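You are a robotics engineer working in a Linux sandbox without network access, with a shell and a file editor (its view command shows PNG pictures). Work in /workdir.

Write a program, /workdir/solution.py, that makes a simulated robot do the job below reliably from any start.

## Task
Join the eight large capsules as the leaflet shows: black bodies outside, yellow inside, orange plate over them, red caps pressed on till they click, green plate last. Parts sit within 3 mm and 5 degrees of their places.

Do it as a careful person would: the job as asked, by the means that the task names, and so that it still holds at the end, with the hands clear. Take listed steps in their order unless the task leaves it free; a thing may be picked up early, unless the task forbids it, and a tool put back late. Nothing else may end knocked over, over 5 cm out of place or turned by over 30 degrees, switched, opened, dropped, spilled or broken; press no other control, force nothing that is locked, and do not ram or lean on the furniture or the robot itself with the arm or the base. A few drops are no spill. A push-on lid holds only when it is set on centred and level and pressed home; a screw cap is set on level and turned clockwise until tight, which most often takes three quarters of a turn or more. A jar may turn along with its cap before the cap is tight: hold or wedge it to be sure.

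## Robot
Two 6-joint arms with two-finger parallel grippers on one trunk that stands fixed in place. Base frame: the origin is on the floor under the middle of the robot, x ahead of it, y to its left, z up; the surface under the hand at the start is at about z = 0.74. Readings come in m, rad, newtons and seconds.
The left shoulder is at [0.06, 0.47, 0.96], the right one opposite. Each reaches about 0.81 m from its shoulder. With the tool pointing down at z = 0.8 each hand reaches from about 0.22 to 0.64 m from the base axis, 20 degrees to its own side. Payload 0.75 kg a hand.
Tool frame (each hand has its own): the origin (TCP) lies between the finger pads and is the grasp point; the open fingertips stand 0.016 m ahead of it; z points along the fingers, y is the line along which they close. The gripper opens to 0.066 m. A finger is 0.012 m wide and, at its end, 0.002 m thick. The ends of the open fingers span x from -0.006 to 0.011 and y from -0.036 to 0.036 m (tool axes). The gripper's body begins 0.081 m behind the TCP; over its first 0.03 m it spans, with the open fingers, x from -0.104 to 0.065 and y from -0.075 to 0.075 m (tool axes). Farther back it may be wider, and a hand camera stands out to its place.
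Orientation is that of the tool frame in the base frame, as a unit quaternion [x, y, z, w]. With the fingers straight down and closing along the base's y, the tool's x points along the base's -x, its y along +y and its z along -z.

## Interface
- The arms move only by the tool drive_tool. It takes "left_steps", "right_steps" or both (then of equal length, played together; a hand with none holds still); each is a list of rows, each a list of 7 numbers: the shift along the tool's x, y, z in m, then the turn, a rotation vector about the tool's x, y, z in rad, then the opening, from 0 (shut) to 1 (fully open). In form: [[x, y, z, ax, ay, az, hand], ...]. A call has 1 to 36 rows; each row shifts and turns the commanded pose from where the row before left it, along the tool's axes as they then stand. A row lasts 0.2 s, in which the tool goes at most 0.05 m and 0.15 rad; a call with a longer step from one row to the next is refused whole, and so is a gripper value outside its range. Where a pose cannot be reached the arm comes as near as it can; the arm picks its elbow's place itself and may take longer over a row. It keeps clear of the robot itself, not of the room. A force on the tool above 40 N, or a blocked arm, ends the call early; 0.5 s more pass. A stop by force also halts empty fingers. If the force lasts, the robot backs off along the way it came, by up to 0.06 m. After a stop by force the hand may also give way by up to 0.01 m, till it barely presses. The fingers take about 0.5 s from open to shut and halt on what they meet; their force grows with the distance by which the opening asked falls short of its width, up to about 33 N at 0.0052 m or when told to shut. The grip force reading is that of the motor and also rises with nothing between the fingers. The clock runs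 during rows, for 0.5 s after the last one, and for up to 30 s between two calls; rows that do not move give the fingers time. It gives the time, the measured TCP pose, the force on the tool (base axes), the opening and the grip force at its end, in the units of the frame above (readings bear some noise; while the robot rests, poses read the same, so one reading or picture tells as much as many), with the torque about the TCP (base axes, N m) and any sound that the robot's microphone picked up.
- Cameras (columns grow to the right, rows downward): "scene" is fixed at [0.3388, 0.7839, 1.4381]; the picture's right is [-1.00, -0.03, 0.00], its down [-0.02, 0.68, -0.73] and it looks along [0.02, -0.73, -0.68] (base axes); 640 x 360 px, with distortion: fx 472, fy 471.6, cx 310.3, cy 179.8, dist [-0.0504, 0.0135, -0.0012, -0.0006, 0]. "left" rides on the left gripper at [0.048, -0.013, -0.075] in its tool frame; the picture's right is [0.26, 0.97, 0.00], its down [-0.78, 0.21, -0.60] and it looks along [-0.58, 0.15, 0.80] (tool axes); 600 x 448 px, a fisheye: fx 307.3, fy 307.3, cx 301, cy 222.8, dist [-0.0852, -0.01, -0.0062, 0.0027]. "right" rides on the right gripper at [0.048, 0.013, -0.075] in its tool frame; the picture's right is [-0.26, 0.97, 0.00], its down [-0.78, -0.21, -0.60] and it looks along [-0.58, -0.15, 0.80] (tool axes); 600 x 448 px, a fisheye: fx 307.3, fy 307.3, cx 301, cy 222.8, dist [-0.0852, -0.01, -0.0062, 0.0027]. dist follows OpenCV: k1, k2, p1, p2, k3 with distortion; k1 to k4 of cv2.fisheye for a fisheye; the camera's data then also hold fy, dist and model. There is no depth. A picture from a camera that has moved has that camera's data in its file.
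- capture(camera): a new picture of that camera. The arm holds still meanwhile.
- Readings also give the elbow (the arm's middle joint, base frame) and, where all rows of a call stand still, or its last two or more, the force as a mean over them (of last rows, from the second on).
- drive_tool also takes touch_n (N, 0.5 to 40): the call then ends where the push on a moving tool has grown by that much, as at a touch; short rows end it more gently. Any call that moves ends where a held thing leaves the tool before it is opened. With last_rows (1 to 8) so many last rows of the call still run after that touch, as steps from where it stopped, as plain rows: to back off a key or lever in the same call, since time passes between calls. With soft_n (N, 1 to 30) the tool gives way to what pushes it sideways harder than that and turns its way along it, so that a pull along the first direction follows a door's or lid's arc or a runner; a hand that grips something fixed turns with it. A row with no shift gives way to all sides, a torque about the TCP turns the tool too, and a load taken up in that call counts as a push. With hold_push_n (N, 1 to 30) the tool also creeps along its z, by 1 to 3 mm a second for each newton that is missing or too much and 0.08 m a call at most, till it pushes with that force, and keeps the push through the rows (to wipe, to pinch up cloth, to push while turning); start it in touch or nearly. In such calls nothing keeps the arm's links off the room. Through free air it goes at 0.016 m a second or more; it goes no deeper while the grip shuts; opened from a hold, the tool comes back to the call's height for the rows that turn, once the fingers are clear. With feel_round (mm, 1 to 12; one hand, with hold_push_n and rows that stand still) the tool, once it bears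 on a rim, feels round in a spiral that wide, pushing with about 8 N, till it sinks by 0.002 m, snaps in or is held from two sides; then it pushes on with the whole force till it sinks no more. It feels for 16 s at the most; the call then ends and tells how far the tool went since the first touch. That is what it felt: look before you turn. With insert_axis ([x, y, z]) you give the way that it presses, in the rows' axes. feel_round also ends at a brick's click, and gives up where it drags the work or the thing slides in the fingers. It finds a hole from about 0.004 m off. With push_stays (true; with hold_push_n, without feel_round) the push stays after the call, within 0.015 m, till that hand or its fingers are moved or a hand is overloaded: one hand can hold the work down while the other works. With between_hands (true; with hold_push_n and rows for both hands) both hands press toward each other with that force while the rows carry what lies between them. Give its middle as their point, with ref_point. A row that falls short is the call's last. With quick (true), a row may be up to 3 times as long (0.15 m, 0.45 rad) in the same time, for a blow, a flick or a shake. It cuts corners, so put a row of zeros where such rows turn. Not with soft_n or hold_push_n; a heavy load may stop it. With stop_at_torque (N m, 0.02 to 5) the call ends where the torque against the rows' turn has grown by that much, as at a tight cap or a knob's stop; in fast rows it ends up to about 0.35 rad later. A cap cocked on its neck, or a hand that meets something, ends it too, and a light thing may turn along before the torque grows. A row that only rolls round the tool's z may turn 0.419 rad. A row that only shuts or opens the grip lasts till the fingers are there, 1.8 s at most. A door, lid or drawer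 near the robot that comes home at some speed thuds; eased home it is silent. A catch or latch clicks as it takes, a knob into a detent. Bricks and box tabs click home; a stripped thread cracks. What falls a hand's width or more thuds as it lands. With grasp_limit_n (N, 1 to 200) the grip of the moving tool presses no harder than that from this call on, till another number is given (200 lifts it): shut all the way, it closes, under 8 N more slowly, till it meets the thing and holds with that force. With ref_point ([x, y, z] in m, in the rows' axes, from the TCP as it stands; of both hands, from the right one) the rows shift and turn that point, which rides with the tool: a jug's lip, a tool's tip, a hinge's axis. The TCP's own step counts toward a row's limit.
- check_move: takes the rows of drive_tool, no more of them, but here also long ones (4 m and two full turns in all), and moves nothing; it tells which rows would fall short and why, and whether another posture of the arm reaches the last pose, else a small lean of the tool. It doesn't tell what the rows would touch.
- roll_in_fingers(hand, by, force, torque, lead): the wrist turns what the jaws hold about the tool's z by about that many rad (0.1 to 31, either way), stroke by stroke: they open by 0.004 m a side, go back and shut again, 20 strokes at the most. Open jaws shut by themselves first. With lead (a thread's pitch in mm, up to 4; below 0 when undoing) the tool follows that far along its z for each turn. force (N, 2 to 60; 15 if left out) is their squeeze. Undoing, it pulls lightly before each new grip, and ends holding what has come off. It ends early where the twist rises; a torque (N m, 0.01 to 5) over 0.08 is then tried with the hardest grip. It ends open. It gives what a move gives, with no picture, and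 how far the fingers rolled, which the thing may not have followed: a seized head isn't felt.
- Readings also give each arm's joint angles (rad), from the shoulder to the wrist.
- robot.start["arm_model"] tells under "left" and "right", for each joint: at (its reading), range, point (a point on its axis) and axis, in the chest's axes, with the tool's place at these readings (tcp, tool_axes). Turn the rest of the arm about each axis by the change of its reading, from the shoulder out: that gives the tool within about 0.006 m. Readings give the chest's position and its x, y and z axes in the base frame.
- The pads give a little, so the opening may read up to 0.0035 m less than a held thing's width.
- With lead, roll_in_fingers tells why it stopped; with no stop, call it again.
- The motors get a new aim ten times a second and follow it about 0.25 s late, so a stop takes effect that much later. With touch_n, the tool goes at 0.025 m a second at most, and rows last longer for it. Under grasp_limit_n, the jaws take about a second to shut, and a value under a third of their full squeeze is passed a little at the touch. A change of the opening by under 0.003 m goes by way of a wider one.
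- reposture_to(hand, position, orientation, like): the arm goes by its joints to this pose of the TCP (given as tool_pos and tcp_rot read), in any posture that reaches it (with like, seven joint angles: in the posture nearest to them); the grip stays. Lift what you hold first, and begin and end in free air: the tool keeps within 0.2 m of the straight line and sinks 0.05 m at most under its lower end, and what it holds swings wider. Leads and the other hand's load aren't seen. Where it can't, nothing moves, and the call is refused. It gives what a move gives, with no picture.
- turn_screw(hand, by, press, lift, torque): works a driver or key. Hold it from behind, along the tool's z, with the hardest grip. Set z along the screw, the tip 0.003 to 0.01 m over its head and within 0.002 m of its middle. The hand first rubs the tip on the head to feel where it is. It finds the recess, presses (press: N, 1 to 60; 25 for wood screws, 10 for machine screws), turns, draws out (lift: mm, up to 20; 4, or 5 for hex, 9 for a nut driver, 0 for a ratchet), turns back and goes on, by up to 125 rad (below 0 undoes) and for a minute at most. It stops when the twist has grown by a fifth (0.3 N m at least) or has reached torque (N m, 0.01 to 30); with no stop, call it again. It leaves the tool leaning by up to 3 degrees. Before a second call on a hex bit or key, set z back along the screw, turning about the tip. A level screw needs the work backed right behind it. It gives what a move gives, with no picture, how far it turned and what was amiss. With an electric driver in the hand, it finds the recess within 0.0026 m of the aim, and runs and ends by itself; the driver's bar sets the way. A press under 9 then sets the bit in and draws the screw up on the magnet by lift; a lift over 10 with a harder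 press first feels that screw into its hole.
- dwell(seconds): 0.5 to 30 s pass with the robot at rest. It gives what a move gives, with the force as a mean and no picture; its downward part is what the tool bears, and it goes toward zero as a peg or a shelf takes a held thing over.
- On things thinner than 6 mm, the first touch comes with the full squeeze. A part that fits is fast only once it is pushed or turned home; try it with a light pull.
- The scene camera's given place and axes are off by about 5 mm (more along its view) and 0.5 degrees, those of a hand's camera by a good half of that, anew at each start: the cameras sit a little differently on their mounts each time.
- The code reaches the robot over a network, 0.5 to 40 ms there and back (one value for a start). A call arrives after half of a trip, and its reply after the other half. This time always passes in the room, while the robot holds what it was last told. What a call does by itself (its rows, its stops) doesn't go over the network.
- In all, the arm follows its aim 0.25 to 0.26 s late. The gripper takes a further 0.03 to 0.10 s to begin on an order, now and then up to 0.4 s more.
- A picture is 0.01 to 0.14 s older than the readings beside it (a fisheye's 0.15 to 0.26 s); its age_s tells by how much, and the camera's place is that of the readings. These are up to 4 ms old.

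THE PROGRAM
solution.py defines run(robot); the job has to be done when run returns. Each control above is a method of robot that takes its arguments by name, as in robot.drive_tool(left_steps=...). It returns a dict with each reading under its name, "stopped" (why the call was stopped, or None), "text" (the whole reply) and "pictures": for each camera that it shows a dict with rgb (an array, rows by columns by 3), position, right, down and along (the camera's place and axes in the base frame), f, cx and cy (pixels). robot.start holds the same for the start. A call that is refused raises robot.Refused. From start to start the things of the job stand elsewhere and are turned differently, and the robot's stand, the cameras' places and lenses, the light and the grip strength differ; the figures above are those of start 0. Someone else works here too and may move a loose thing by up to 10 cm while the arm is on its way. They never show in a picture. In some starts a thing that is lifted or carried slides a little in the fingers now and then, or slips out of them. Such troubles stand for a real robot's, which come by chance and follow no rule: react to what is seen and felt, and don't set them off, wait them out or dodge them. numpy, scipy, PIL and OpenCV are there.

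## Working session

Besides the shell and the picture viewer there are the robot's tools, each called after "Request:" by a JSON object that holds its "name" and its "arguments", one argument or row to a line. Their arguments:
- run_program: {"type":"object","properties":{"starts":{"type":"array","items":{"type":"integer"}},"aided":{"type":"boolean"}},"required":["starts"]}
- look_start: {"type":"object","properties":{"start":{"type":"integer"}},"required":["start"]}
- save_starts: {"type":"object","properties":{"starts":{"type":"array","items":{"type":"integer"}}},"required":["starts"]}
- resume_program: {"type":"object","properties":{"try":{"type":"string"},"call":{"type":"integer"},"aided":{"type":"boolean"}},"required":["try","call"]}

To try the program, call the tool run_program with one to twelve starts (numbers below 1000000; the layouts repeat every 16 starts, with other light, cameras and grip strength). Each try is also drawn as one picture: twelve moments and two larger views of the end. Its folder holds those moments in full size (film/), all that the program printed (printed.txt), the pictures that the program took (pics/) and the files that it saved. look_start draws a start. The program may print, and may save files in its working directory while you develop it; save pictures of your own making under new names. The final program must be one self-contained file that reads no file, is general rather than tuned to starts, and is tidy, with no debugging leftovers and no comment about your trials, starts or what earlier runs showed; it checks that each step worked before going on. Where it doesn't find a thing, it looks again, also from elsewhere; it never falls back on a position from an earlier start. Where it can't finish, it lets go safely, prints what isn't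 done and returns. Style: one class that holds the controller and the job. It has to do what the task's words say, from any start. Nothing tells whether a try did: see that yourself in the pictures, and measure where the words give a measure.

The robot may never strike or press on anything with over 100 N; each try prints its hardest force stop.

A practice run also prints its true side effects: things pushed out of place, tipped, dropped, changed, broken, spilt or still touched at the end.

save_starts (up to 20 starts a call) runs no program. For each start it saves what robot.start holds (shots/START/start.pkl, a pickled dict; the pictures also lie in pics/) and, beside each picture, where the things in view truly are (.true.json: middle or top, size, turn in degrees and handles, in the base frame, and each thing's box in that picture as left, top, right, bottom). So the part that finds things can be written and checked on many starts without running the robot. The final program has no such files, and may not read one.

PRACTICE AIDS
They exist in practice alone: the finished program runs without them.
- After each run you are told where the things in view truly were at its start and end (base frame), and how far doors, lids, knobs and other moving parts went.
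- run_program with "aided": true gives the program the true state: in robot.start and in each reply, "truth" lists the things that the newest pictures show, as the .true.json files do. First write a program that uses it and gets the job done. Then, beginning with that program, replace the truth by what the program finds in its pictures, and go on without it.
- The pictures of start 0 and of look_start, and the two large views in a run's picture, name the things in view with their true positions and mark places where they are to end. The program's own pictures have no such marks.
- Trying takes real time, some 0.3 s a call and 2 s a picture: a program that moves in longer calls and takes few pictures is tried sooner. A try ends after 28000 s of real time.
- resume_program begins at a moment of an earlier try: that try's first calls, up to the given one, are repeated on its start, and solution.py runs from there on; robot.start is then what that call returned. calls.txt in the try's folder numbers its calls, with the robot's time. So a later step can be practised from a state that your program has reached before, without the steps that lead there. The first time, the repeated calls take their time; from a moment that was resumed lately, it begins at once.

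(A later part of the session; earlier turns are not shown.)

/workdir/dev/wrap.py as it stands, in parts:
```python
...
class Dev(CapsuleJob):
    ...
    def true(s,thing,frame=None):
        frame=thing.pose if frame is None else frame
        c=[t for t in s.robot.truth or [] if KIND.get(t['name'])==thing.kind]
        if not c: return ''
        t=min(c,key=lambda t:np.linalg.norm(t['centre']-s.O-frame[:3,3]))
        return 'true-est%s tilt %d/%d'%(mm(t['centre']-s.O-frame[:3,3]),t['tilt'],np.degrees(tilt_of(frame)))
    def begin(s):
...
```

Request:
{"name": "run_program", "arguments": {
  "starts": [65,66,67,68,69,71,72,74,75,76,77,78],
  "aided": true
}}

```text
start 65: the program ran to its end; ended at 1506 s after 949 calls; force stops 0; side effects: none; picture: runs/035_start65/film.png
truly, at the start (base frame, m): large charcoal capsule body middle [0.596, 0.068, 0.769], turned -8.0 degrees; large turmeric capsule body middle [0.585, 0.435, 0.757], turned 60.0 degrees; large turmeric capsule body middle [0.351, 0.29, 0.769], turned 10.0 degrees; large charcoal capsule body middle [0.599, 0.164, 0.769], turned 12.0 degrees; large charcoal capsule body middle [0.546, 0.288, 0.769], turned -51.0 degrees; large turmeric capsule body middle [0.311, 0.346, 0.757], turned -76.0 degrees; large turmeric capsule body middle [0.356, 0.248, 0.769], turned -113.0 degrees; large charcoal capsule body middle [0.613, 0.254, 0.769], turned -103.0 degrees; large middle plate middle [0.395, 0.11, 0.767], turned -90.0 degrees; large capping plate middle [0.578, -0.214, 0.756], turned -179.0 degrees; large red cap middle [0.312, -0.119, 0.75], turned -145.0 degrees; large red cap middle [0.39, -0.055, 0.762], turned 61.0 degrees; large red cap middle [0.597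, -0.108, 0.762], turned 79.0 degrees; large red cap middle [0.451, 0.041, 0.762], turned 157.0 degrees; large red cap middle [0.556, -0.062, 0.762], turned 7.0 degrees; large red cap middle [0.33, 0.088, 0.762], turned 160.0 degrees
truly, at the end (base frame, m): large middle plate middle [0.521, 0.11, 0.781], turned 90.0 degrees; large capping plate middle [0.52, 0.11, 0.79], turned 90.0 degrees; large red cap middle [0.506, 0.164, 0.795], turned 49.0 degrees; large red cap middle [0.506, 0.056, 0.795], turned 51.0 degrees; large red cap middle [0.506, 0.092, 0.795], turned -167.0 degrees; large red cap middle [0.534, 0.092, 0.795], turned 141.0 degrees; large red cap middle [0.534, 0.128, 0.795], turned -147.0 degrees; large red cap middle [0.534, 0.164, 0.795], turned -31.0 degrees; large red cap middle [0.506, 0.128, 0.795], turned 4.0 degrees; large red cap middle [0.534, 0.056, 0.795], turned 172.0 degrees; cloth tray middle [0.425, -0.725, 0.762], turned -90.0 degrees; green t-shirt middle [0.471, 0.85, 0.77], its own corners (two of the hem, then the upper outer ends) [[0.371, 0.866, 0.746], [0.515, 0.932, 0.753], [0.513, 0.904, 0.745], [0.391, 0.808, 0.745]], the middle of its top edge [0.506, 0.831, 0.754], 22% lying open
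done

start 66: the program ran to its end; ended at 1451 s after 916 calls; force stops 0; side effects: none; picture: runs/035_start66/film.png
truly, at the start (base frame, m): large charcoal capsule body middle [0.601, -0.073, 0.769], turned 148.0 degrees; large turmeric capsule body middle [0.339, 0.172, 0.769], turned -14.0 degrees; large turmeric capsule body middle [0.555, 0.094, 0.769], turned 157.0 degrees; large charcoal capsule body middle [0.312, -0.186, 0.757], turned -72.0 degrees; large charcoal capsule body middle [0.542, 0.257, 0.769], turned -80.0 degrees; large turmeric capsule body middle [0.555, -0.19, 0.769], turned 78.0 degrees; large turmeric capsule body middle [0.314, -0.137, 0.757], turned 2.0 degrees; large charcoal capsule body middle [0.614, 0.183, 0.769], turned 32.0 degrees; large middle plate middle [0.395, -0.04, 0.767], turned -90.0 degrees; large capping plate middle [0.61, -0.253, 0.77], turned -90.0 degrees; large red cap middle [0.309, -0.055, 0.75], turned -10.0 degrees; large red cap middle [0.397, -0.208, 0.762], turned -25.0 degrees; large red cap middle [0.473, -0.318, 0.762], turned -147.0 degrees; large red cap middle [0.463, -0.221, 0.762], turned 82.0 degrees; large red cap middle [0.339, 0.062, 0.762], turned -78.0 degrees; large red cap middle [0.295, -0.017, 0.75], turned 85.0 degrees
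truly, at the end (base frame, m): large charcoal capsule body middle [0.534, -0.094, 0.781], turned -172.0 degrees; large turmeric capsule body middle [0.506, -0.022, 0.781], turned 180.0 degrees; large turmeric capsule body middle [0.534, -0.022, 0.781], turned -147.0 degrees; large charcoal capsule body middle [0.507, -0.094, 0.781], turned 54.0 degrees; large charcoal capsule body middle [0.506, 0.014, 0.781], turned -172.0 degrees; large turmeric capsule body middle [0.534, -0.058, 0.781], turned 89.0 degrees; large turmeric capsule body middle [0.506, -0.058, 0.781], turned 149.0 degrees; large charcoal capsule body middle [0.534, 0.014, 0.781], turned 17.0 degrees; large middle plate middle [0.52, -0.04, 0.781], turned -90.0 degrees; large capping plate middle [0.52, -0.04, 0.79], turned -90.0 degrees; large red cap middle [0.534, 0.014, 0.795], turned -174.0 degrees; large red cap middle [0.534, -0.058, 0.795], turned 142.0 degrees; large red cap middle [0.506, -0.058, 0.795], turned 75.0 degrees; large red cap middle [0.534, -0.094, 0.795], turned 165.0 degrees; large red cap middle [0.534, -0.022, 0.795], turned -157.0 degrees; large red cap middle [0.507, -0.094, 0.795], turned -80.0 degrees
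done

start 67: the program ran to its end; ended at 1522 s after 991 calls; force stops 0; side effects: none; picture: runs/035_start67/film.png
truly, at the start (base frame, m): large charcoal capsule body middle [0.515, 0.214, 0.769], turned -45.0 degrees; large turmeric capsule body middle [0.567, 0.076, 0.769], turned 161.0 degrees; large turmeric capsule body middle [0.607, -0.031, 0.757], turned 9.0 degrees; large charcoal capsule body middle [0.55, 0.221, 0.769], turned 56.0 degrees; large charcoal capsule body middle [0.28, 0.074, 0.769], turned -102.0 degrees; large turmeric capsule body middle [0.572, 0.018, 0.769], turned 146.0 degrees; large turmeric capsule body middle [0.316, 0.296, 0.769], turned 111.0 degrees; large charcoal capsule body middle [0.279, 0.12, 0.769], turned -129.0 degrees; large middle plate middle [0.345, 0.01, 0.767], turned -90.0 degrees; large capping plate middle [0.493, -0.326, 0.756], turned 84.0 degrees; large red cap middle [0.639, -0.107, 0.749], turned -155.0 degrees; large red cap middle [0.247, -0.036, 0.75], turned -133.0 degrees; large red cap middle [0.312, -0.144, 0.762], turned 127.0 degrees; large red cap middle [0.394, -0.142, 0.762], turned -140.0 degrees; large red cap middle [0.539, -0.025, 0.762], turned -83.0 degrees; large red cap middle [0.398, -0.097, 0.762], turned -168.0 degrees
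truly, at the end (base frame, m): large charcoal capsule body middle [0.485, 0.065, 0.781], turned -100.0 degrees; large middle plate middle [0.47, 0.01, 0.781], turned -90.0 degrees; large capping plate middle [0.47, 0.01, 0.803], turned -90.0 degrees; large red cap middle [0.485, 0.065, 0.795], turned -165.0 degrees; large red cap middle [0.457, -0.008, 0.795], turned 45.0 degrees; large red cap middle [0.457, -0.044, 0.795], turned -71.0 degrees; large red cap middle [0.484, 0.028, 0.795], turned 130.0 degrees; large red cap middle [0.484, -0.044, 0.795], turned -119.0 degrees; large red cap middle [0.486, -0.008, 0.795], turned -51.0 degrees; large red cap middle [0.456, 0.064, 0.795], turned 40.0 degrees; large red cap middle [0.456, 0.028, 0.795], turned -3.0 degrees; green t-shirt middle [0.421, 0.75, 0.77], its own corners (two of the hem, then the upper outer ends) [[0.321, 0.766, 0.746], [0.465, 0.832, 0.753], [0.463, 0.804, 0.745], [0.341, 0.708, 0.745]], the middle of its top edge [0.456, 0.731, 0.754], 22% lying open; cloth tray middle [0.375, -0.825, 0.762], turned -90.0 degrees; washing basket middle [0.417, 0.875, 0.77], turned -90.0 degrees
done

start 68: the program ran to its end; ended at 1334 s after 866 calls; force stops 0; side effects: none; picture: runs/035_start68/film.png
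truly, at the start (base frame, m): large charcoal capsule body middle [0.346, 0.161, 0.769], turned -79.0 degrees; large turmeric capsule body middle [0.36, 0.125, 0.769], turned 170.0 degrees; large turmeric capsule body middle [0.655, -0.078, 0.757], turned -61.0 degrees; large charcoal capsule body middle [0.327, 0.052, 0.769], turned 27.0 degrees; large charcoal capsule body middle [0.329, -0.025, 0.769], turned 157.0 degrees; large turmeric capsule body middle [0.607, 0.228, 0.769], turned -31.0 degrees; large turmeric capsule body middle [0.445, -0.023, 0.769], turned -93.0 degrees; large charcoal capsule body middle [0.547, 0.165, 0.769], turned -9.0 degrees; large middle plate middle [0.395, -0.04, 0.767], turned -90.0 degrees; large capping plate middle [0.61, -0.253, 0.77], turned -90.0 degrees; large red cap middle [0.367, -0.35, 0.762], turned -170.0 degrees; large red cap middle [0.617, -0.029, 0.762], turned 89.0 degrees; large red cap middle [0.41, -0.375, 0.75], turned 55.0 degrees; large red cap middle [0.424, -0.292, 0.762], turned -104.0 degrees; large red cap middle [0.519, -0.348, 0.762], turned -115.0 degrees; large red cap middle [0.541, -0.262, 0.762], turned 25.0 degrees
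truly, at the end (base frame, m): large charcoal capsule body middle [0.506, 0.014, 0.781], turned 147.0 degrees; large turmeric capsule body middle [0.506, -0.058, 0.781], turned 92.0 degrees; large turmeric capsule body middle [0.534, -0.022, 0.781], turned -100.0 degrees; large charcoal capsule body middle [0.506, -0.094, 0.781], turned -3.0 degrees; large charcoal capsule body middle [0.534, -0.094, 0.781], turned 58.0 degrees; large turmeric capsule body middle [0.506, -0.023, 0.781], turned -68.0 degrees; large turmeric capsule body middle [0.534, -0.058, 0.781], turned -147.0 degrees; large charcoal capsule body middle [0.534, 0.014, 0.781], turned -116.0 degrees; large middle plate middle [0.52, -0.04, 0.781], turned -90.0 degrees; large capping plate middle [0.52, -0.041, 0.803], turned -90.0 degrees; large red cap middle [0.506, -0.058, 0.795], turned 7.0 degrees; large red cap middle [0.506, 0.014, 0.795], turned 161.0 degrees; large red cap middle [0.534, 0.014, 0.795], turned -6.0 degrees; large red cap middle [0.506, -0.094, 0.795], turned 64.0 degrees; large red cap middle [0.534, -0.022, 0.795], turned -91.0 degrees; large red cap middle [0.534, -0.058, 0.795], turned -1.0 degrees
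done

start 69: the program ran to its end; ended at 1662 s after 1068 calls; force stops 0; side effects: none; picture: runs/035_start69/film.png
truly, at the start (base frame, m): large charcoal capsule body middle [0.401, 0.443, 0.757], turned -132.0 degrees; large turmeric capsule body middle [0.409, 0.288, 0.769], turned 17.0 degrees; large turmeric capsule body middle [0.404, 0.409, 0.769], turned 79.0 degrees; large charcoal capsule body middle [0.601, 0.454, 0.757], turned 16.0 degrees; large charcoal capsule body middle [0.363, 0.255, 0.757], turned -157.0 degrees; large turmeric capsule body middle [0.462, 0.486, 0.757], turned 88.0 degrees; large turmeric capsule body middle [0.646, 0.262, 0.769], turned -17.0 degrees; large charcoal capsule body middle [0.686, 0.193, 0.769], turned 173.0 degrees; large middle plate middle [0.445, 0.11, 0.767], turned -90.0 degrees; large capping plate middle [0.66, -0.103, 0.77], turned -90.0 degrees; large red cap middle [0.439, -0.262, 0.749], turned 50.0 degrees; large red cap middle [0.694, 0.163, 0.762], turned -170.0 degrees; large red cap middle [0.421, -0.146, 0.762], turned -135.0 degrees; large red cap middle [0.609, -0.231, 0.75], turned 164.0 degrees; large red cap middle [0.494, 0.243, 0.762], turned 158.0 degrees; large red cap middle [0.516, -0.055, 0.762], turned -90.0 degrees
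truly, at the end (base frame, m): large middle plate middle [0.57, 0.11, 0.781], turned -90.0 degrees; large capping plate middle [0.57, 0.11, 0.79], turned -90.0 degrees; large red cap middle [0.556, 0.164, 0.795], turned -171.0 degrees; large red cap middle [0.584, 0.092, 0.795], turned -134.0 degrees; large red cap middle [0.556, 0.057, 0.795], turned -45.0 degrees; large red cap middle [0.556, 0.092, 0.795], turned 140.0 degrees; large red cap middle [0.584, 0.128, 0.795], turned 31.0 degrees; large red cap middle [0.584, 0.056, 0.795], turned -40.0 degrees; large red cap middle [0.584, 0.165, 0.795], turned 174.0 degrees; large red cap middle [0.556, 0.129, 0.795], turned 121.0 degrees; cloth tray middle [0.475, -0.725, 0.762], turned -90.0 degrees
done

start 71: the program crashed; ended at 1639 s after 987 calls; force stops 0; side effects: jc capping is still touched; picture: runs/035_start71/film.png
truly, at the start (base frame, m): large charcoal capsule body middle [0.5, 0.199, 0.769], turned -128.0 degrees; large turmeric capsule body middle [0.288, -0.066, 0.769], turned 27.0 degrees; large turmeric capsule body middle [0.545, -0.199, 0.769], turned -67.0 degrees; large charcoal capsule body middle [0.416, 0.169, 0.769], turned 141.0 degrees; large charcoal capsule body middle [0.392, 0.265, 0.757], turned -32.0 degrees; large turmeric capsule body middle [0.31, 0.079, 0.769], turned 175.0 degrees; large turmeric capsule body middle [0.387, -0.215, 0.769], turned -77.0 degrees; large charcoal capsule body middle [0.576, 0.095, 0.769], turned -140.0 degrees; large middle plate middle [0.345, -0.09, 0.767], turned -90.0 degrees; large capping plate middle [0.548, -0.466, 0.746], turned -12.0 degrees; large red cap middle [0.551, -0.076, 0.762], turned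 -112.0 degrees; large red cap middle [0.522, -0.362, 0.762], turned -45.0 degrees; large red cap middle [0.538, -0.315, 0.762], turned -36.0 degrees; large red cap middle [0.262, -0.184, 0.75], turned -97.0 degrees; large red cap middle [0.499, -0.234, 0.762], turned 9.0 degrees; large red cap middle [0.34, -0.428, 0.75], turned -22.0 degrees
truly, at the end (base frame, m): large middle plate middle [0.481, -0.086, 0.781], turned 83.0 degrees; large capping plate middle [0.476, -0.076, 0.861], turned -90.0 degrees; large red cap middle [0.493, -0.106, 0.795], turned -121.0 degrees; large red cap middle [0.469, -0.067, 0.795], turned 96.0 degrees; large red cap middle [0.461, -0.139, 0.795], turned 9.0 degrees; large red cap middle [0.465, -0.103, 0.795], turned 90.0 degrees; large red cap middle [0.488, -0.142, 0.795], turned 37.0 degrees; large red cap middle [0.474, -0.031, 0.795], turned 90.0 degrees; large red cap middle [0.502, -0.035, 0.795], turned -63.0 degrees; large red cap middle [0.498, -0.071, 0.795], turned -144.0 degrees; large body plate middle [0.481, -0.087, 0.783], turned -97.0 degrees; pale work board middle [0.435, -0.09, 0.753], turned -90.0 degrees; leaflet middle [0.756, -0.017, 0.873], turned -86.0 degrees; green t-shirt middle [0.421, 0.65, 0.77], its own corners (two of the hem, then the upper outer ends) [[0.32, 0.666, 0.746], [0.464, 0.732, 0.753], [0.462, 0.705, 0.745], [0.341, 0.609, 0.745]], the middle of its top edge [0.455, 0.631, 0.754], 22% lying open; washing basket middle [0.417, 0.775, 0.77], turned -90.0 degrees; orange t-shirt middle [0.41, 0.889, 0.779], its own corners (two of the hem, then the upper outer ends) [[0.404, 0.935, 0.747], [0.398, 0.894, 0.745], [0.338, 0.843, 0.745], [0.512, 0.909, 0.745]], the middle of its top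 edge [0.424, 0.836, 0.751], 20% lying open
^^^^^^^^^^^^^^^^^^^^^^^^^^^^^^^^^^
  File "/workdir/dev/wrap.py", line 103, in attempt
    return super().attempt(act,*a)
           ~~~~~~~~~~~~~~~^^^^^^^^
  File "/workdir/dev/sol.py", line 1711, in attempt
    action(*arguments)
    ~~~~~~^^^^^^^^^^^^
  File "/workdir/dev/wrap.py", line 101, in act
    try: action(*a)
         ~~~~~~^^^^
  File "/workdir/dev/wrap.py", line 65, in do_step
    s.say('STEP',i,STEPS[i][0]); super().do_step(i)
                                 ~~~~~~~~~~~~~~~^^^
  File "/workdir/dev/sol.py", line 1676, in do_step
    self.put(move.arm, move)
    ~~~~~~~~^^^^^^^^^^^^^^^^
  File "/workdir/dev/sol.py", line 1517, in put
    if not any(self.insert(arm, shifted(place, np.r_[nudge, 0]), move.depth) for nudge in NUDGES):
           ~~~^^^^^^^^^^^^^^^^^^^^^^^^^^^^^^^^^^^^^^^^^^^^^^^^^^^^^^^^^^^^^^^^^^^^^^^^^^^^^^^^^^^
  File "/workdir/dev/sol.py", line 1517, in <genexpr>
    if not any(self.insert(arm, shifted(place, np.r_[nudge, 0]), move.depth) for nudge in NUDGES):
               ~~~~~~~~~~~^^^^^^^^^^^^^^^^^^^^^^^^^^^^^^^^^^^^^^^^^^^^^^^^^^
  File "/workdir/dev/sol.py", line 1495, in insert
    self.line_up(arm, shifted(place, (depth - 0.001) * UP), 0.0005 if depth else 0.002)
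    ~~~~~~~~~~~~^^^^^^^^^^^^^^^^^^^^^^^^^^^^^^^^^^^^^^^^^^^^^^^^^^^^^^^^^^^^^^^^^^^^^^^
  File "/workdir/dev/sol.py", line 1452, in line_up
    self.line(arm, over_rim())
    ~~~~~~~~~^^^^^^^^^^^^^^^^^
  File "/workdir/dev/sol.py", line 992, in line
    step = difference(start, tool)
  File "/workdir/dev/sol.py", line 65, in difference
    return np.r_[end[:3, 3] - start[:3, 3], vector_of(end[:3, :3] @ start[:3, :3].T)]
                                            ~~~~~~~~~^^^^^^^^^^^^^^^^^^^^^^^^^^^^^^^
  File "/workdir/dev/sol.py", line 54, in vector_of
    return Rotation.from_matrix(turn).as_rotvec()
           ~~~~~~~~~~~~~~~~~~~~^^^^^^
  File "scipy/spatial/transform/_rotation.pyx", line 1159, in scipy.spatial.transform._rotation.Rotation.from_matrix
    u, s, vh = gufunc(a, signature=signature)
               ~~~~~~^^^^^^^^^^^^^^^^^^^^^^^^
    raise LinAlgError("SVD did not converge")
numpy.linalg.LinAlgError: SVD did not converge

start 72: the program ran to its end; ended at 1572 s after 1051 calls; force stops 0; side effects: none; picture: runs/035_start72/film.png
truly, at the start (base frame, m): large charcoal capsule body middle [0.621, 0.118, 0.769], turned -33.0 degrees; large turmeric capsule body middle [0.317, 0.247, 0.757], turned -5.0 degrees; large turmeric capsule body middle [0.591, 0.066, 0.769], turned -23.0 degrees; large charcoal capsule body middle [0.31, 0.069, 0.757], turned 76.0 degrees; large charcoal capsule body middle [0.603, 0.281, 0.769], turned -103.0 degrees; large turmeric capsule body middle [0.632, 0.172, 0.769], turned 32.0 degrees; large turmeric capsule body middle [0.315, 0.153, 0.757], turned 135.0 degrees; large charcoal capsule body middle [0.545, 0.356, 0.769], turned 30.0 degrees; large middle plate middle [0.395,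 0.06, 0.767], turned -90.0 degrees; large capping plate middle [0.61, -0.153, 0.77], turned -90.0 degrees; large red cap middle [0.313, -0.223, 0.75], turned 106.0 degrees; large red cap middle [0.587, -0.279, 0.75], turned -46.0 degrees; large red cap middle [0.338, -0.287, 0.75], turned 153.0 degrees; large red cap middle [0.407, -0.069, 0.762], turned -16.0 degrees; large red cap middle [0.532, -0.128, 0.762], turned 65.0 degrees; large red cap middle [0.462, -0.102, 0.762], turned 145.0 degrees
truly, at the end (base frame, m): large middle plate middle [0.519, 0.06, 0.781], turned -90.0 degrees; large capping plate middle [0.52, 0.06, 0.79], turned -90.0 degrees; large red cap middle [0.506, 0.042, 0.795], turned -14.0 degrees; large red cap middle [0.506, 0.006, 0.795], turned -121.0 degrees; large red cap middle [0.506, 0.078, 0.795], turned -85.0 degrees; large red cap middle [0.534, 0.042, 0.795], turned 38.0 degrees; large red cap middle [0.534, 0.006, 0.795], turned 142.0 degrees; large red cap middle [0.506, 0.114, 0.795], turned 163.0 degrees; large red cap middle [0.534, 0.113, 0.795], turned -135.0 degrees; large red cap middle [0.534, 0.078, 0.795], turned 132.0 degrees; cloth tray middle [0.425, -0.775, 0.762], turned -90.0 degrees
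done

start 74: the program ran to its end; ended at 1368 s after 871 calls; force stops 0; side effects: none; picture: runs/035_start74/film.png
truly, at the start (base frame, m): large charcoal capsule body middle [0.612, 0.113, 0.769], turned -69.0 degrees; large turmeric capsule body middle [0.592, 0.307, 0.769], turned 74.0 degrees; large turmeric capsule body middle [0.615, 0.074, 0.769], turned -25.0 degrees; large charcoal capsule body middle [0.541, 0.256, 0.769], turned -52.0 degrees; large charcoal capsule body middle [0.476, 0.424, 0.757], turned 95.0 degrees; large turmeric capsule body middle [0.355, 0.271, 0.769], turned 114.0 degrees; large turmeric capsule body middle [0.59, 0.351, 0.769], turned 111.0 degrees; large charcoal capsule body middle [0.559, 0.408, 0.757], turned -115.0 degrees; large middle plate middle [0.395, 0.06, 0.767], turned -90.0 degrees; large capping plate middle [0.61, -0.153, 0.77], turned -90.0 degrees; large red cap middle [0.316, -0.027, 0.75], turned 162.0 degrees; large red cap middle [0.475, 0.196, 0.762], turned 5.0 degrees; large red cap middle [0.594, 0.04, 0.762], turned 129.0 degrees; large red cap middle [0.514, -0.288, 0.75], turned 42.0 degrees; large red cap middle [0.309, 0.04, 0.75], turned 0.0 degrees; large red cap middle [0.345, -0.243, 0.762], turned 118.0 degrees
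truly, at the end (base frame, m): large middle plate middle [0.52, 0.06, 0.781], turned -90.0 degrees; large capping plate middle [0.52, 0.06, 0.799], turned -90.0 degrees; large red cap middle [0.533, 0.115, 0.795], turned -55.0 degrees; large red cap middle [0.534, 0.042, 0.795], turned 95.0 degrees; large red cap middle [0.534, 0.006, 0.795], turned 107.0 degrees; large red cap middle [0.506, 0.078, 0.795], turned -76.0 degrees; large red cap middle [0.534, 0.078, 0.795], turned 135.0 degrees; large red cap middle [0.506, 0.042, 0.795], turned -98.0 degrees; large red cap middle [0.506, 0.006, 0.795], turned 45.0 degrees; large red cap middle [0.506, 0.114, 0.795], turned 165.0 degrees; cloth tray middle [0.425, -0.775, 0.762], turned -90.0 degrees
done

start 75: the program ran to its end; ended at 1676 s after 1139 calls; force stops 0; side effects: none; picture: runs/035_start75/film.png
truly, at the start (base frame, m): large charcoal capsule body middle [0.377, 0.238, 0.757], turned 29.0 degrees; large turmeric capsule body middle [0.488, 0.075, 0.769], turned -79.0 degrees; large turmeric capsule body middle [0.369, 0.273, 0.757], turned 49.0 degrees; large charcoal capsule body middle [0.478, 0.262, 0.757], turned 28.0 degrees; large charcoal capsule body middle [0.426, 0.268, 0.757], turned -44.0 degrees; large turmeric capsule body middle [0.539, 0.124, 0.769], turned -24.0 degrees; large turmeric capsule body middle [0.307, 0.046, 0.769], turned -107.0 degrees; large charcoal capsule body middle [0.553, 0.039, 0.769], turned 11.0 degrees; large middle plate middle [0.345, -0.09, 0.767], turned -90.0 degrees; large capping plate middle [0.576, -0.39, 0.758], turned -1.0 degrees; large red cap middle [0.51, -0.244, 0.762], turned -166.0 degrees; large red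 cap middle [0.278, -0.137, 0.762], turned 122.0 degrees; large red cap middle [0.314, -0.311, 0.762], turned 50.0 degrees; large red cap middle [0.373, -0.212, 0.762], turned -142.0 degrees; large red cap middle [0.319, -0.456, 0.75], turned 155.0 degrees; large red cap middle [0.29, -0.074, 0.762], turned -104.0 degrees
truly, at the end (base frame, m): large charcoal capsule body middle [0.484, -0.036, 0.781], turned 146.0 degrees; large turmeric capsule body middle [0.484, -0.108, 0.781], turned -11.0 degrees; large turmeric capsule body middle [0.456, -0.071, 0.781], turned -124.0 degrees; large charcoal capsule body middle [0.456, -0.144, 0.781], turned -27.0 degrees; large charcoal capsule body middle [0.456, -0.036, 0.781], turned 149.0 degrees; large turmeric capsule body middle [0.484, -0.072, 0.781], turned 43.0 degrees; large turmeric capsule body middle [0.456, -0.108, 0.781], turned -167.0 degrees; large charcoal capsule body middle [0.484, -0.144, 0.781], turned -79.0 degrees; large middle plate middle [0.47, -0.09, 0.781], turned -90.0 degrees; large capping plate middle [0.47, -0.09, 0.79], turned 90.0 degrees; large red cap middle [0.456, -0.036, 0.795], turned 89.0 degrees; large red cap middle [0.484, -0.036, 0.795], turned -94.0 degrees; large red cap middle [0.456, -0.144, 0.795], turned 144.0 degrees; large red cap middle [0.484, -0.108, 0.795], turned 174.0 degrees; large red cap middle [0.456, -0.071, 0.795], turned 109.0 degrees; large red cap middle [0.484, -0.072, 0.795], turned 25.0 degrees
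done

start 76: the program ran to its end; ended at 1792 s after 1135 calls; force stops 0; side effects: none; picture: runs/035_start76/film.png
truly, at the start (base frame, m): large charcoal capsule body middle [0.346, 0.355, 0.769], turned 46.0 degrees; large turmeric capsule body middle [0.451, 0.073, 0.769], turned -105.0 degrees; large turmeric capsule body middle [0.608, 0.235, 0.769], turned 158.0 degrees; large charcoal capsule body middle [0.44, -0.07, 0.769], turned 12.0 degrees; large charcoal capsule body middle [0.334, 0.391, 0.757], turned 33.0 degrees; large turmeric capsule body middle [0.373, -0.061, 0.769], turned -159.0 degrees; large turmeric capsule body middle [0.454, 0.253, 0.769], turned -26.0 degrees; large charcoal capsule body middle [0.455, 0.135, 0.769], turned 4.0 degrees; large middle plate middle [0.395, 0.06, 0.767], turned -90.0 degrees; large capping plate middle [0.622, 0.023, 0.758], turned 91.0 degrees; large red cap middle [0.302, -0.179, 0.75], turned -36.0 degrees; large red cap middle [0.297, 0.178, 0.75], turned 66.0 degrees; large red cap middle [0.453, 0.104, 0.762], turned -89.0 degrees; large red cap middle [0.655, -0.226, 0.75], turned -157.0 degrees; large red cap middle [0.549, -0.125, 0.762], turned 15.0 degrees; large red cap middle [0.347, -0.239, 0.762], turned -23.0 degrees
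truly, at the end (base frame, m): large middle plate middle [0.521, 0.061, 0.781], turned -90.0 degrees; large capping plate middle [0.52, 0.061, 0.79], turned 90.0 degrees; large red cap middle [0.506, 0.006, 0.795], turned 167.0 degrees; large red cap middle [0.534, 0.078, 0.795], turned -43.0 degrees; large red cap middle [0.534, 0.006, 0.795], turned -134.0 degrees; large red cap middle [0.534, 0.114, 0.795], turned -85.0 degrees; large red cap middle [0.534, 0.042, 0.795], turned -66.0 degrees; large red cap middle [0.507, 0.042, 0.795], turned 135.0 degrees; large red cap middle [0.506, 0.114, 0.795], turned 170.0 degrees; large red cap middle [0.506, 0.078, 0.795], turned 158.0 degrees; cloth tray middle [0.425, -0.775, 0.762], turned -90.0 degrees; green t-shirt middle [0.471, 0.8, 0.77], its own corners (two of the hem, then the upper outer ends) [[0.371, 0.816, 0.746], [0.515, 0.882, 0.753], [0.513, 0.854, 0.745], [0.391, 0.758, 0.745]], the middle of its top edge [0.506, 0.781, 0.754], 22% lying open
done

start 77: the program ran to its end; ended at 1699 s after 1082 calls; force stops 0; side effects: none; picture: runs/035_start77/film.png
truly, at the start (base frame, m): large charcoal capsule body middle [0.299, 0.066, 0.747], turned 95.0 degrees; large turmeric capsule body middle [0.375, 0.259, 0.757], turned -71.0 degrees; large turmeric capsule body middle [0.33, -0.006, 0.769], turned 63.0 degrees; large charcoal capsule body middle [0.578, 0.202, 0.769], turned 56.0 degrees; large charcoal capsule body middle [0.516, 0.285, 0.757], turned -176.0 degrees; large turmeric capsule body middle [0.459, -0.23, 0.769], turned 51.0 degrees; large turmeric capsule body middle [0.557, 0.114, 0.769], turned -20.0 degrees; large charcoal capsule body middle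 [0.562, 0.047, 0.769], turned -87.0 degrees; large middle plate middle [0.395, -0.09, 0.767], turned -90.0 degrees; large capping plate middle [0.578, -0.436, 0.756], turned -75.0 degrees; large red cap middle [0.306, -0.276, 0.75], turned 44.0 degrees; large red cap middle [0.388, -0.47, 0.75], turned -107.0 degrees; large red cap middle [0.453, -0.101, 0.762], turned 178.0 degrees; large red cap middle [0.34, -0.298, 0.762], turned 78.0 degrees; large red cap middle [0.594, 0.01, 0.762], turned 19.0 degrees; large red cap middle [0.467, -0.357, 0.762], turned 99.0 degrees
truly, at the end (base frame, m): large charcoal capsule body middle [0.507, -0.144, 0.781], turned -143.0 degrees; large turmeric capsule body middle [0.507, -0.108, 0.781], turned -79.0 degrees; large charcoal capsule body middle [0.535, -0.036, 0.781], turned 81.0 degrees; large charcoal capsule body middle [0.506, -0.035, 0.781], turned -55.0 degrees; large turmeric capsule body middle [0.534, -0.108, 0.781], turned -91.0 degrees; large turmeric capsule body middle [0.535, -0.071, 0.781], turned 16.0 degrees; large charcoal capsule body middle [0.534, -0.143, 0.781], turned 178.0 degrees; large middle plate middle [0.521, -0.09, 0.781], turned -90.0 degrees; large capping plate middle [0.52, -0.09, 0.799], turned -90.0 degrees; large red cap middle [0.536, -0.036, 0.795], turned -111.0 degrees; large red cap middle [0.506, -0.072, 0.795], turned 31.0 degrees; large red cap middle [0.534, -0.108, 0.795], turned -114.0 degrees; large red cap middle [0.507, -0.144, 0.795], turned -105.0 degrees; large red cap middle [0.534, -0.143, 0.795], turned -107.0 degrees; large red cap middle [0.535, -0.071, 0.795], turned -54.0 degrees; large red cap middle [0.507, -0.108, 0.795], turned 15.0 degrees
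done

start 78: the program ran to its end; ended at 1715 s after 933 calls; force stops 0; side effects: jc cap6 on the floor; picture: runs/035_start78/film.png
truly, at the start (base frame, m): large charcoal capsule body middle [0.42, 0.225, 0.769], turned -6.0 degrees; large turmeric capsule body middle [0.677, 0.223, 0.769], turned -146.0 degrees; large turmeric capsule body middle [0.618, 0.172, 0.769], turned -42.0 degrees; large charcoal capsule body middle [0.673, -0.051, 0.769], turned 77.0 degrees; large charcoal capsule body middle [0.382, 0.252, 0.769], turned 57.0 degrees; large turmeric capsule body middle [0.504, 0.218, 0.769], turned -100.0 degrees; large turmeric capsule body middle [0.358, -0.027, 0.757], turned 90.0 degrees; large charcoal capsule body middle [0.391, 0.295, 0.769], turned -84.0 degrees; large middle plate middle [0.445, 0.01, 0.767], turned -90.0 degrees; large capping plate middle [0.511, -0.398, 0.746], turned -7.0 degrees; large red cap middle [0.425, -0.263, 0.762], turned 143.0 degrees; large red cap middle [0.379, -0.323, 0.75], turned 156.0 degrees; large red cap middle [0.538, -0.282, 0.762], turned -137.0 degrees; large red cap middle [0.687, -0.124, 0.762], turned 162.0 degrees; large red cap middle [0.61, -0.256, 0.762], turned 141.0 degrees; large red cap middle [0.469, -0.138, 0.762], turned -127.0 degrees
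truly, at the end (base frame, m): large turmeric capsule body middle [0.556, 0.028, 0.781], turned -160.0 degrees; large charcoal capsule body middle [0.556, 0.065, 0.781], turned 119.0 degrees; large middle plate middle [0.57, 0.01, 0.781], turned -90.0 degrees; large capping plate middle [0.511, -0.398, 0.746], turned -7.0 degrees; large red cap middle [0.556, -0.044, 0.795], turned -36.0 degrees; large red cap middle [0.557, -0.007, 0.795], turned -54.0 degrees; large red cap middle [0.585, 0.064, 0.795], turned -117.0 degrees; large red cap middle [0.585, -0.043, 0.795], turned 128.0 degrees; large red cap middle [0.583, 0.028, 0.795], turned 168.0 degrees; large red cap middle [0.584, -0.007, 0.795], turned 178.0 degrees; large red cap middle [0.713, -0.252, 0.75], turned -154.0 degrees; cloth tray middle [0.475, -0.825, 0.762], turned -90.0 degrees
not done: step 16 (red), step 17 (red), step 18 (green)
```

```bash
cd /workdir; for d in runs/035_start*; do echo "== $d"; awk '/STEP 17/{f=1} f' $d/dev.log | grep "DROP\|lower\|PRESS\|seated t\|SETBACK" | sed -E 's/(lower left [-0-9.]+).*/\1/; s/\[0.795.*//; s/^ +//; s/ +/ /g; s/true-est//' | cut -d' ' -f3- | tr '\n' '|' | cut -c1-900; echo; done
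```

```text
== runs/035_start65
lower left 1.7|lower left 17.5|PRESS (0.6,-0.3,801.2) tilt 5.3|seated (0.0,1.0,-0.5) tilt 0/0|lower left 17.7|DROP 0.023 False (0.0,0.0,-0.5) tilt 0/0 |lower left 14.9|DROP 0.018 True (0.0,0.0,-0.5) tilt 0/0 |lower left 19.7|DROP 0.026 False (0.0,0.0,11.5) tilt 6/0 |lower left 20.7|DROP 0.023 True (0.0,0.0,-0.5) tilt 0/0 |lower left 14.3|DROP 0.018 True (0.0,0.0,-0.5) tilt 0/0 |lower left 22.9|DROP 0.026 True (0.0,0.0,-0.5) tilt 0/0 |

== runs/035_start66
lower left 21.3|PRESS (0.4,0.5,803.5) tilt 3.5|PRESS (-0.3,-0.5,802.4) tilt 6.6|seated (0.0,-1.0,-0.5) tilt 0/0|lower left 18.1|DROP 0.023 True (0.0,0.0,-0.5) tilt 0/0 |lower left 15.5|DROP 0.018 True (0.0,-1.0,-0.5) tilt 0/0 |lower left 26.0|DROP 0.026 True (0.0,0.0,-0.5) tilt 0/0 |lower left 21.4|DROP 0.023 True (0.0,0.0,-0.5) tilt 0/0 |lower left 16.7|DROP 0.018 False (0.0,0.0,8.5) tilt 6/0 |lower left 24.1|DROP 0.026 True (0.0,0.0,-0.5) tilt 0/0 |

== runs/035_start67
lower left 21.7|seated (0.0,1.0,-0.5) tilt 0/0|lower left 16.8|DROP 0.023 True (0.0,0.0,-0.5) tilt 0/0 |lower left 13.9|DROP 0.018 True (0.0,0.0,-0.5) tilt 0/0 |lower left 19.1|DROP 0.026 True (0.0,1.0,-0.5) tilt 0/0 |lower left 18.0|DROP 0.023 True (0.0,0.0,-0.5) tilt 0/0 |lower left 17.8|DROP 0.018 True (0.0,-1.0,-0.5) tilt 0/0 |lower left 21.1|DROP 0.026 False (0.0,0.0,12.5) tilt 7/0 |

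== runs/035_start68
lower left 18.8|seated (0.0,0.0,-0.5) tilt 0/0|lower left 22.4|DROP 0.023 False (0.0,0.0,13.5) tilt 1/0 |lower left 14.7|DROP 0.018 True (0.0,0.0,-0.5) tilt 0/0 |lower left 25.4|DROP 0.026 True (0.0,0.0,-0.5) tilt 0/0 |SETBACK trial the right arm was stopped: stopped in row 7 (right hand): the held thing left the tool; the commanded pose is now the measured one|SETBACK check_grip the green part is not in the right hand|lower left 15.9|DROP 0.018 True (0.0,0.0,-0.5) tilt 0/0 |lower left 15.9|DROP 0.026 False (0.0,-1.0,12.5) tilt 5/0 |

== runs/035_start69
lower left 1.6|lower left 19.9|seated (-1.0,0.0,-0.5) tilt 0/0|lower left 22.6|DROP 0.023 False (0.0,0.0,8.5) tilt 5/0 |lower left 14.5|DROP 0.018 True (0.0,1.0,-0.5) tilt 0/0 |lower left 21.2|DROP 0.026 False (0.0,0.0,12.5) tilt 6/0 |lower left 20.2|DROP 0.023 False (0.0,0.0,11.5) tilt 5/0 |lower left 17.0|DROP 0.018 True (0.0,0.0,-0.5) tilt 0/0 |lower left 30.5|lower left 20.1|DROP 0.026 True (0.0,0.0,-0.5) tilt 0/0 |

== runs/035_start71
lower left 1.4|lower left 19.7|PRESS (1.3,0.1,802.1) tilt 3.6|PRESS (0.4,-0.6,801.5) tilt 6.2|PRESS (0.7,-0.5,801.1) tilt 7.0|SETBACK do_step the green part is not in its seat|lower left 19.6|PRESS (0.1,-0.5,803.7) tilt 5.2|SETBACK do_step the green part is not in its seat|SETBACK do_step the green part has moved|lower left 41.9|SETBACK do_step SVD did not converge|

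== runs/035_start72
lower left 16.8|seated (0.0,1.0,-0.5) tilt 0/0|lower left 18.5|DROP 0.023 False (0.0,0.0,9.5) tilt 6/0 |lower left 16.6|DROP 0.018 False (0.0,0.0,10.5) tilt 7/0 |lower left 22.3|DROP 0.026 True (0.0,-1.0,-0.5) tilt 0/0 |lower left 22.0|DROP 0.023 True (0.0,0.0,-0.5) tilt 0/0 |lower left 17.4|DROP 0.018 True (0.0,1.0,-0.5) tilt 0/0 |lower left 26.0|DROP 0.026 True (0.0,0.0,-0.5) tilt 0/0 |

== runs/035_start74
lower left 26.2|lower left 28.9|lower left 22.1|seated (0.0,0.0,-0.5) tilt 0/0|lower left 17.5|DROP 0.023 True (0.0,0.0,-0.5) tilt 0/0 |lower left 17.0|DROP 0.018 True (0.0,0.0,-0.5) tilt 0/0 |lower left 25.2|DROP 0.026 False (0.0,0.0,9.5) tilt 5/0 |lower left 19.0|DROP 0.023 False (0.0,0.0,8.5) tilt 4/0 |SETBACK trial the left arm was stopped: stopped in row 7 (left hand): the held thing left the tool; the commanded pose is now the measured one|SETBACK check_grip the green part is not in the left hand|lower left 25.7|DROP 0.026 False (0.0,0.0,8.5) tilt 5/0 |

== runs/035_start75
lower left 22.3|PRESS (0.4,0.6,801.5) tilt 6.0|PRESS (0.4,0.4,804.1) tilt 0.1|seated (-1.0,-1.0,-0.5) tilt 0/0|lower left 21.1|DROP 0.023 True (0.0,0.0,-0.5) tilt 0/0 |lower left 16.4|DROP 0.018 False (0.0,0.0,11.5) tilt 7/0 |lower left 22.9|DROP 0.026 True (0.0,0.0,-0.5) tilt 0/0 |lower left 17.2|DROP 0.023 True (0.0,0.0,-0.5) tilt 0/0 |lower left 15.6|DROP 0.018 True (0.0,0.0,-0.5) tilt 0/0 |lower left 19.3|DROP 0.026 True (0.0,0.0,-0.5) tilt 0/0 |

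== runs/035_start76
lower left 1.0|lower left 18.3|PRESS (-0.0,0.2,797.3) tilt 5.1|PRESS (-0.1,-0.3,799.6) tilt 4.9|PRESS (0.1,-1.0,800.8) tilt 4.6|SETBACK do_step the green part is not in its seat|lower left 30.1|lower left 20.1|seated (0.0,-1.0,-0.5) tilt 0/0|lower left 20.7|DROP 0.023 False (0.0,0.0,11.5) tilt 5/0 |lower left 15.3|DROP 0.018 False (0.0,0.0,8.5) tilt 6/0 |lower left 25.9|DROP 0.026 True (0.0,0.0,-0.5) tilt 0/0 |lower left 19.7|DROP 0.023 True (0.0,0.0,-0.5) tilt 0/0 |lower left 17.7|DROP 0.018 True (0.0,1.0,-0.5) tilt 0/0 |lower left 24.2|DROP 0.026 True (0.0,1.0,-0.5) tilt 0/0 |

== runs/035_start77
lower left 21.7|PRESS (0.9,0.2,800.0) tilt 5.0|seated (0.0,-1.0,-0.5) tilt 0/0|lower left 19.0|DROP 0.023 False (0.0,0.0,13.5) tilt 7/0 |lower left 16.8|DROP 0.018 True (0.0,0.0,-0.5) tilt 0/0 |lower left 18.9|DROP 0.026 True (0.0,0.0,-0.5) tilt 0/0 |lower left 20.5|DROP 0.023 True (0.0,0.0,-0.5) tilt 0/0 |lower left 14.9|DROP 0.018 False (0.0,0.0,12.5) tilt 7/0 |lower left 19.7|DROP 0.026 False (0.0,0.0,8.5) tilt 6/0 |

== runs/035_start78
```

```bash
cd /workdir; awk '/STEP 17/{f=1} f' runs/035_start71/dev.log | grep -v "look sc" | cut -c1-260 | sed -n 18,75p
```

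```text
 753  1218   confirm sc 48 sh 0.37 moved (0.5,-0.1,-0.1) true-est(0.3,0.5,-2.3) tilt 0/0
 754  1220   settle n 1 (0.5,1.0,0.9)
 759  1226   hold gap 57.0 sc 40 sh 0.31 chg (0.1,-0.0,-0.1) [-0.2 -0.   0.1] true-est(-0.2,0.8,-2.0) tilt 0/0
 762  1236   hold gap 57.0 sc 39 sh 0.30 chg (0.1,0.1,-0.1) [-0. -0. -0.] true-est(-1.2,0.2,-0.0) tilt 1/0
 764  1238   hold gap 57.0 sc 39 sh 0.30 chg (-0.0,-0.0,-0.1) [-0.2  0.2  0. ] true-est(-1.8,0.1,0.2) tilt 2/0
 767  1242   settle n 3 (-0.3,0.2,-0.1)
 771  1246   lower left 19.7  (0.9,1.0,34.9)-0 (0.5,0.3,32.0)1 (0.1,-0.2,28.4)2 (0.4,-0.5,25.7)3 (0.8,-0.1,19.7)2
 775  1250   is_seated False sc 51 sh 0.37 true-est(0.0,1.0,11.5) tilt 6/0
 777  1252   is_seated False sc 42 sh 0.33 true-est(0.0,1.0,11.5) tilt 6/0
 779  1255   is_seated False sc 43 sh 0.32 true-est(0.0,1.0,11.5) tilt 6/0
 781  1259   is_seated False sc 42 sh 0.35 true-est(0.0,1.0,11.5) tilt 6/0
 783  1261   is_seated False sc 38 sh 0.31 true-est(0.0,1.0,11.5) tilt 6/0
 783  1261   PRESS (1.3,0.1,802.1) tilt 3.6
 789  1274   settle n 1 (0.3,0.4,-0.2)
 799  1286    pressed False P2[8, 7, 2] P4[4, 3, 7] P7[3, 3, 8] P10[4, 2, 9] P13[2, 1, 13]
 801  1289   is_seated False sc 36 sh 0.27 true-est(0.0,0.0,10.5) tilt 6/0
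 803  1291   is_seated False sc 40 sh 0.30 true-est(0.0,0.0,10.5) tilt 6/0
 806  1301   is_seated False sc 40 sh 0.28 true-est(0.0,0.0,10.5) tilt 6/0
 808  1307   is_seated False sc 38 sh 0.27 true-est(0.0,0.0,10.5) tilt 6/0
 808  1307   PRESS (0.4,-0.6,801.5) tilt 6.2
 812  1313   settle n 0 (0.4,-0.1,-0.1)
 822  1325    pressed False P2[8, 6, 0] P4[7, 7, 6] P7[4, 3, 8] P10[4, 4, 10] P13[5, 4, 14]
 824  1327   is_seated False sc 33 sh 0.25 true-est(0.0,0.0,10.5) tilt 6/0
 826  1334   is_seated False sc 30 sh 0.21 true-est(0.0,0.0,10.5) tilt 6/0
 828  1340   is_seated False sc 40 sh 0.29 true-est(0.0,0.0,10.5) tilt 6/0
 830  1344   is_seated False sc 43 sh 0.34 true-est(0.0,0.0,10.5) tilt 6/0
 830  1344   PRESS (0.7,-0.5,801.1) tilt 7.0
 836  1354   settle n 2 (-0.3,1.0,-0.6)
 846  1367    pressed False P2[6, 8, -2] P4[4, 4, 5] P7[3, 4, 9] P10[1, 2, 11] P13[2, 0, 13]
 848  1369   is_seated False sc 30 sh 0.22 true-est(0.0,0.0,10.5) tilt 7/0
 850  1372   is_seated False sc 34 sh 0.27 true-est(0.0,0.0,10.5) tilt 7/0
 852  1375   is_seated False sc 28 sh 0.20 true-est(0.0,0.0,10.5) tilt 7/0
 854  1378   is_seated False sc 26 sh 0.21 true-est(0.0,0.0,10.5) tilt 7/0
 854  1378 SETBACK do_step the green part is not in its seat
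 855  1380 STEP 17 green
 855  1380   route right cost 0.2 final pitch -29
 859  1398   confirm sc 63 sh 0.41 moved (0.1,0.6,-0.7) true-est(-0.7,0.3,0.8) tilt 7/7
 860  1399   settle n 0 (-0.7,0.2,-0.9)
 862  1401   confirm sc 51 sh 0.39 moved (0.1,0.6,-0.0) true-est(-0.9,-0.3,0.8) tilt 7/7
 863  1402   settle n 1 (0.7,-0.5,-1.9)
 868  1409   hold gap 56.9 sc 42 sh 0.33 chg (-0.1,-0.0,0.5) [-0.1 -0.   0. ] true-est(-0.4,-0.3,0.9) tilt 7/7
 870  1411   hold gap 56.9 sc 42 sh 0.33 chg (0.0,-0.0,-0.1) [-0.2  0.1 -0.1] true-est(-0.6,0.2,0.7) tilt 1/0
 872  1412   hold gap 56.9 sc 42 sh 0.33 chg (-0.0,0.0,-0.1) [-0.1  0.  -0. ] true-est(-0.6,-0.3,0.4) tilt 1/0
 873  1414   settle n 1 (0.3,0.0,-0.1)
 877  1419   lower left 19.6  (1.6,0.9,34.9)-2 (1.0,0.1,32.0)2 (0.5,-0.6,28.3)2 (0.1,-0.4,25.5)2 (0.3,0.1,19.6)3
 881  1422   is_seated False sc 46 sh 0.32 true-est(-1.0,0.0,13.5) tilt 5/0
 883  1424   is_seated False sc 57 sh 0.43 true-est(-1.0,0.0,13.5) tilt 5/0
 886  1439   is_seated False sc 49 sh 0.34 true-est(-1.0,0.0,13.5) tilt 5/0
 888  1443   is_seated False sc 42 sh 0.29 true-est(-1.0,0.0,13.5) tilt 5/0
 890  1447   is_seated False sc 30 sh 0.25 true-est(-1.0,0.0,13.5) tilt 5/0
 890  1447   PRESS (0.1,-0.5,803.7) tilt 5.2
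 896  1454   settle n 2 (0.2,0.9,1.9)
 906  1466    pressed False P2[4, 4, 5] P4[2, 2, 6] P7[2, 1, 9] P10[2, 1, 10] P13[2, 0, 13]
 908  1468   is_seated False sc 16 sh 0.13 true-est(-1.0,0.0,14.5) tilt 7/0
 910  1472   is_seated False sc 23 sh 0.17 true-est(-1.0,0.0,14.5) tilt 7/0
 912  1479   is_seated False sc 23 sh 0.16 true-est(-1.0,0.0,14.5) tilt 7/0
 914  1487   is_seated False sc 17 sh 0.13 true-est(-1.0,0.0,14.5) tilt 7/0
 914  1487 SETBACK do_step the green part is not in its seat
```

```bash
cd /workdir; grep -n "SETBACK\|STRAIGHT\|PRESS\|SEARCH\|FETCH\|out of reach\|heard\|STEP 1[0-9]" runs/035_start78/dev.log | cut -c1-170 | head -40; for s in 65 66 67 68 69 71 72 74 75 76 77; do awk '/STEP 17/{exit} 1' runs/035_start$s/dev.log | grep "SETBACK\|STRAIGHT\|PRESS\|SEARCH\|FETCH\|out of reach\|heard" | sed "s/^/$s /" | cut -c1-140; done
```

```text
125: 331   550 SEARCH red
147: 408   686 STEP 10 red
159: 441   739 STEP 11 red
183: 507   844 STEP 12 red
228:   #597 ['heard: thud']
229: 597  1030 SETBACK do_step the fingers did not take the red part properly
230: 599  1034 STEP 12 red
231: 599  1034 SEARCH red
237: 635  1134 SETBACK do_step there is no way to take the red part
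238: 636  1136 STEP 12 red
261: 691  1221 STEP 13 red
273: 724  1278 STEP 14 red
289: 753  1322 STEP 15 red
292: 755  1326   FETCH
296: 765  1347 SETBACK do_step the red part is not in the right hand
297: 767  1350 STEP 15 red
298: 767  1350 SEARCH red
301: 788  1407 SETBACK do_step the red part is not where it was seen
302: 789  1409 STEP 15 red
303: 789  1409 SEARCH red
306: 810  1456 SETBACK do_step the red part is not where it was seen
307: 811  1458 STEP 15 red
308: 811  1458 SEARCH red
311: 846  1546 SETBACK do_step no loose red part is in sight
312: 847  1548 STEP 15 red
313: 847  1548 SEARCH red
317: 858  1570 SETBACK do_step there is no way to take the red part
318: 859  1572 STEP 15 red
320: 867  1582 SETBACK do_step the red part is not where it was seen
321: 868  1583 STEP 15 red
322: 868  1583 SEARCH red
324: 887  1623 SETBACK do_step the red part is not where it was seen
325: 888  1625 STEP 15 red
326: 888  1625 SEARCH red
328: 902  1649 SETBACK do_step the red part is not where it was seen
329: 903  1650 STEP 15 red
330: 903  1650 SEARCH red
332: 916  1677 SETBACK do_step the red part is not where it was seen
333: 917  1678 STEP 15 red
334: 917  1678 SEARCH red
65  377   609 SEARCH red
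66  118   226 SETBACK do_step the yellow part is not where it was seen
69  390   627   PRESS (14.0,-54.0,794.5) tilt 0.0
72  461   684 SETBACK do_step the red part does not go into its place
72  537   780   PRESS (14.0,-54.0,794.5) tilt 0.0
75  514   804 SETBACK do_step the red part does not go into its place
77  543   899 SETBACK do_step the red part is not where it was seen
```

```bash
cd /workdir; awk '/STEP 17/{f=1} f' runs/035_start71/dev.log | cut -c1-220 | awk '$1>=914' | head -40; sed -n 183,237p runs/035_start78/dev.log | cut -c1-200; sed -n 289,301p runs/035_start78/dev.log | cut -c1-200
```

```text
 914  1487   is_seated False sc 17 sh 0.13 true-est(-1.0,0.0,14.5) tilt 7/0
 914  1487 SETBACK do_step the green part is not in its seat
 915  1488 STEP 17 green
 917  1491   inspect (-20.0,20.0,791.0) lead 0.00 true-est(19.0,-20.0,14.0) tilt 7/0
 917  1491   route right cost 7.7 via (-125.0,0.0,770.5) pitch -24
 919  1494   confirm sc 2 sh 0.02 moved (20.0,-36.0,0.0) true-est(-0.0,16.0,14.0) tilt 7/0
 919  1494 SETBACK do_step the green part has moved
 920  1496 STEP 17 green
 920  1496 SEARCH green
 953  1583   found ['(-4.0,-12.0,791.0)']
 957  1602   inspect (0.8,-0.8,804.2) lead 0.00 true-est(-0.8,0.8,0.8) tilt 6/6
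 957  1602   route right cost 0.2 final pitch -26
 959  1605   confirm sc 63 sh 0.43 moved (-0.1,0.2,0.5) true-est(-0.7,0.6,0.3) tilt 6/6
 962  1610   settle n 2 (-0.8,-0.2,-0.7)
 964  1611   confirm sc 50 sh 0.37 moved (0.1,0.1,0.1) true-est(-0.8,0.5,0.2) tilt 6/6
 965  1612   settle n 1 (1.1,0.3,0.9)
 970  1619   hold gap 57.1 sc 41 sh 0.32 chg (0.3,-0.0,0.7) [ 0.1  6.  -0.3] true-est(-1.3,0.0,-0.1) tilt 10/10
 972  1621   hold gap 57.2 sc 28 sh 0.22 chg (0.0,-0.3,2.3) [ 0.2 11.3 -0.3] true-est(-0.9,-0.1,0.8) tilt 11/9
 974  1623   hold gap 57.2 sc 29 sh 0.22 chg (0.2,-0.0,1.2) [ 0.3 10.3  0.2] true-est(-0.9,0.1,0.7) tilt 11/9
 983  1636   settle n 9 (3.1,-3.2,6.9)
 985  1638   lower left 41.9  (4.1,-2.1,41.9)-6 (4.4,-2.0,42.0)-2 (4.4,-1.9,41.9)-2
 987  1639   hold gap 57.0 sc 31 sh 0.22 chg (1.9,0.3,0.9) [ 0.2 13.8  0.6] true-est(-1.7,1.0,-1.7) tilt 18/17
 987  1639 SETBACK do_step SVD did not converge
Traceback (most recent call last):
  File "/workdir/dev/wrap.py", line 139, in run
    try: job.run(); extra and extra(job)
         ~~~~~~~^^
  File "/workdir/dev/sol.py", line 1720, in run
    if self.steps_left() and not self.attempt(self.do_step, self.steps_left()[0]):
                                 ~~~~~~~~~~~~^^^^^^^^^^^^^^^^^^^^^^^^^^^^^^^^^^^^
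  File "/workdir/dev/wrap.py", line 103, in attempt
    return super().attempt(act,*a)
           ~~~~~~~~~~~~~~~^^^^^^^^
  File "/workdir/dev/sol.py", line 1711, in attempt
    action(*arguments)
    ~~~~~~^^^^^^^^^^^^
  File "/workdir/dev/wrap.py", line 101, in act
    try: action(*a)
         ~~~~~~^^^^
  File "/workdir/dev/wrap.py", line 65, in do_step
 507   844 STEP 12 red
```

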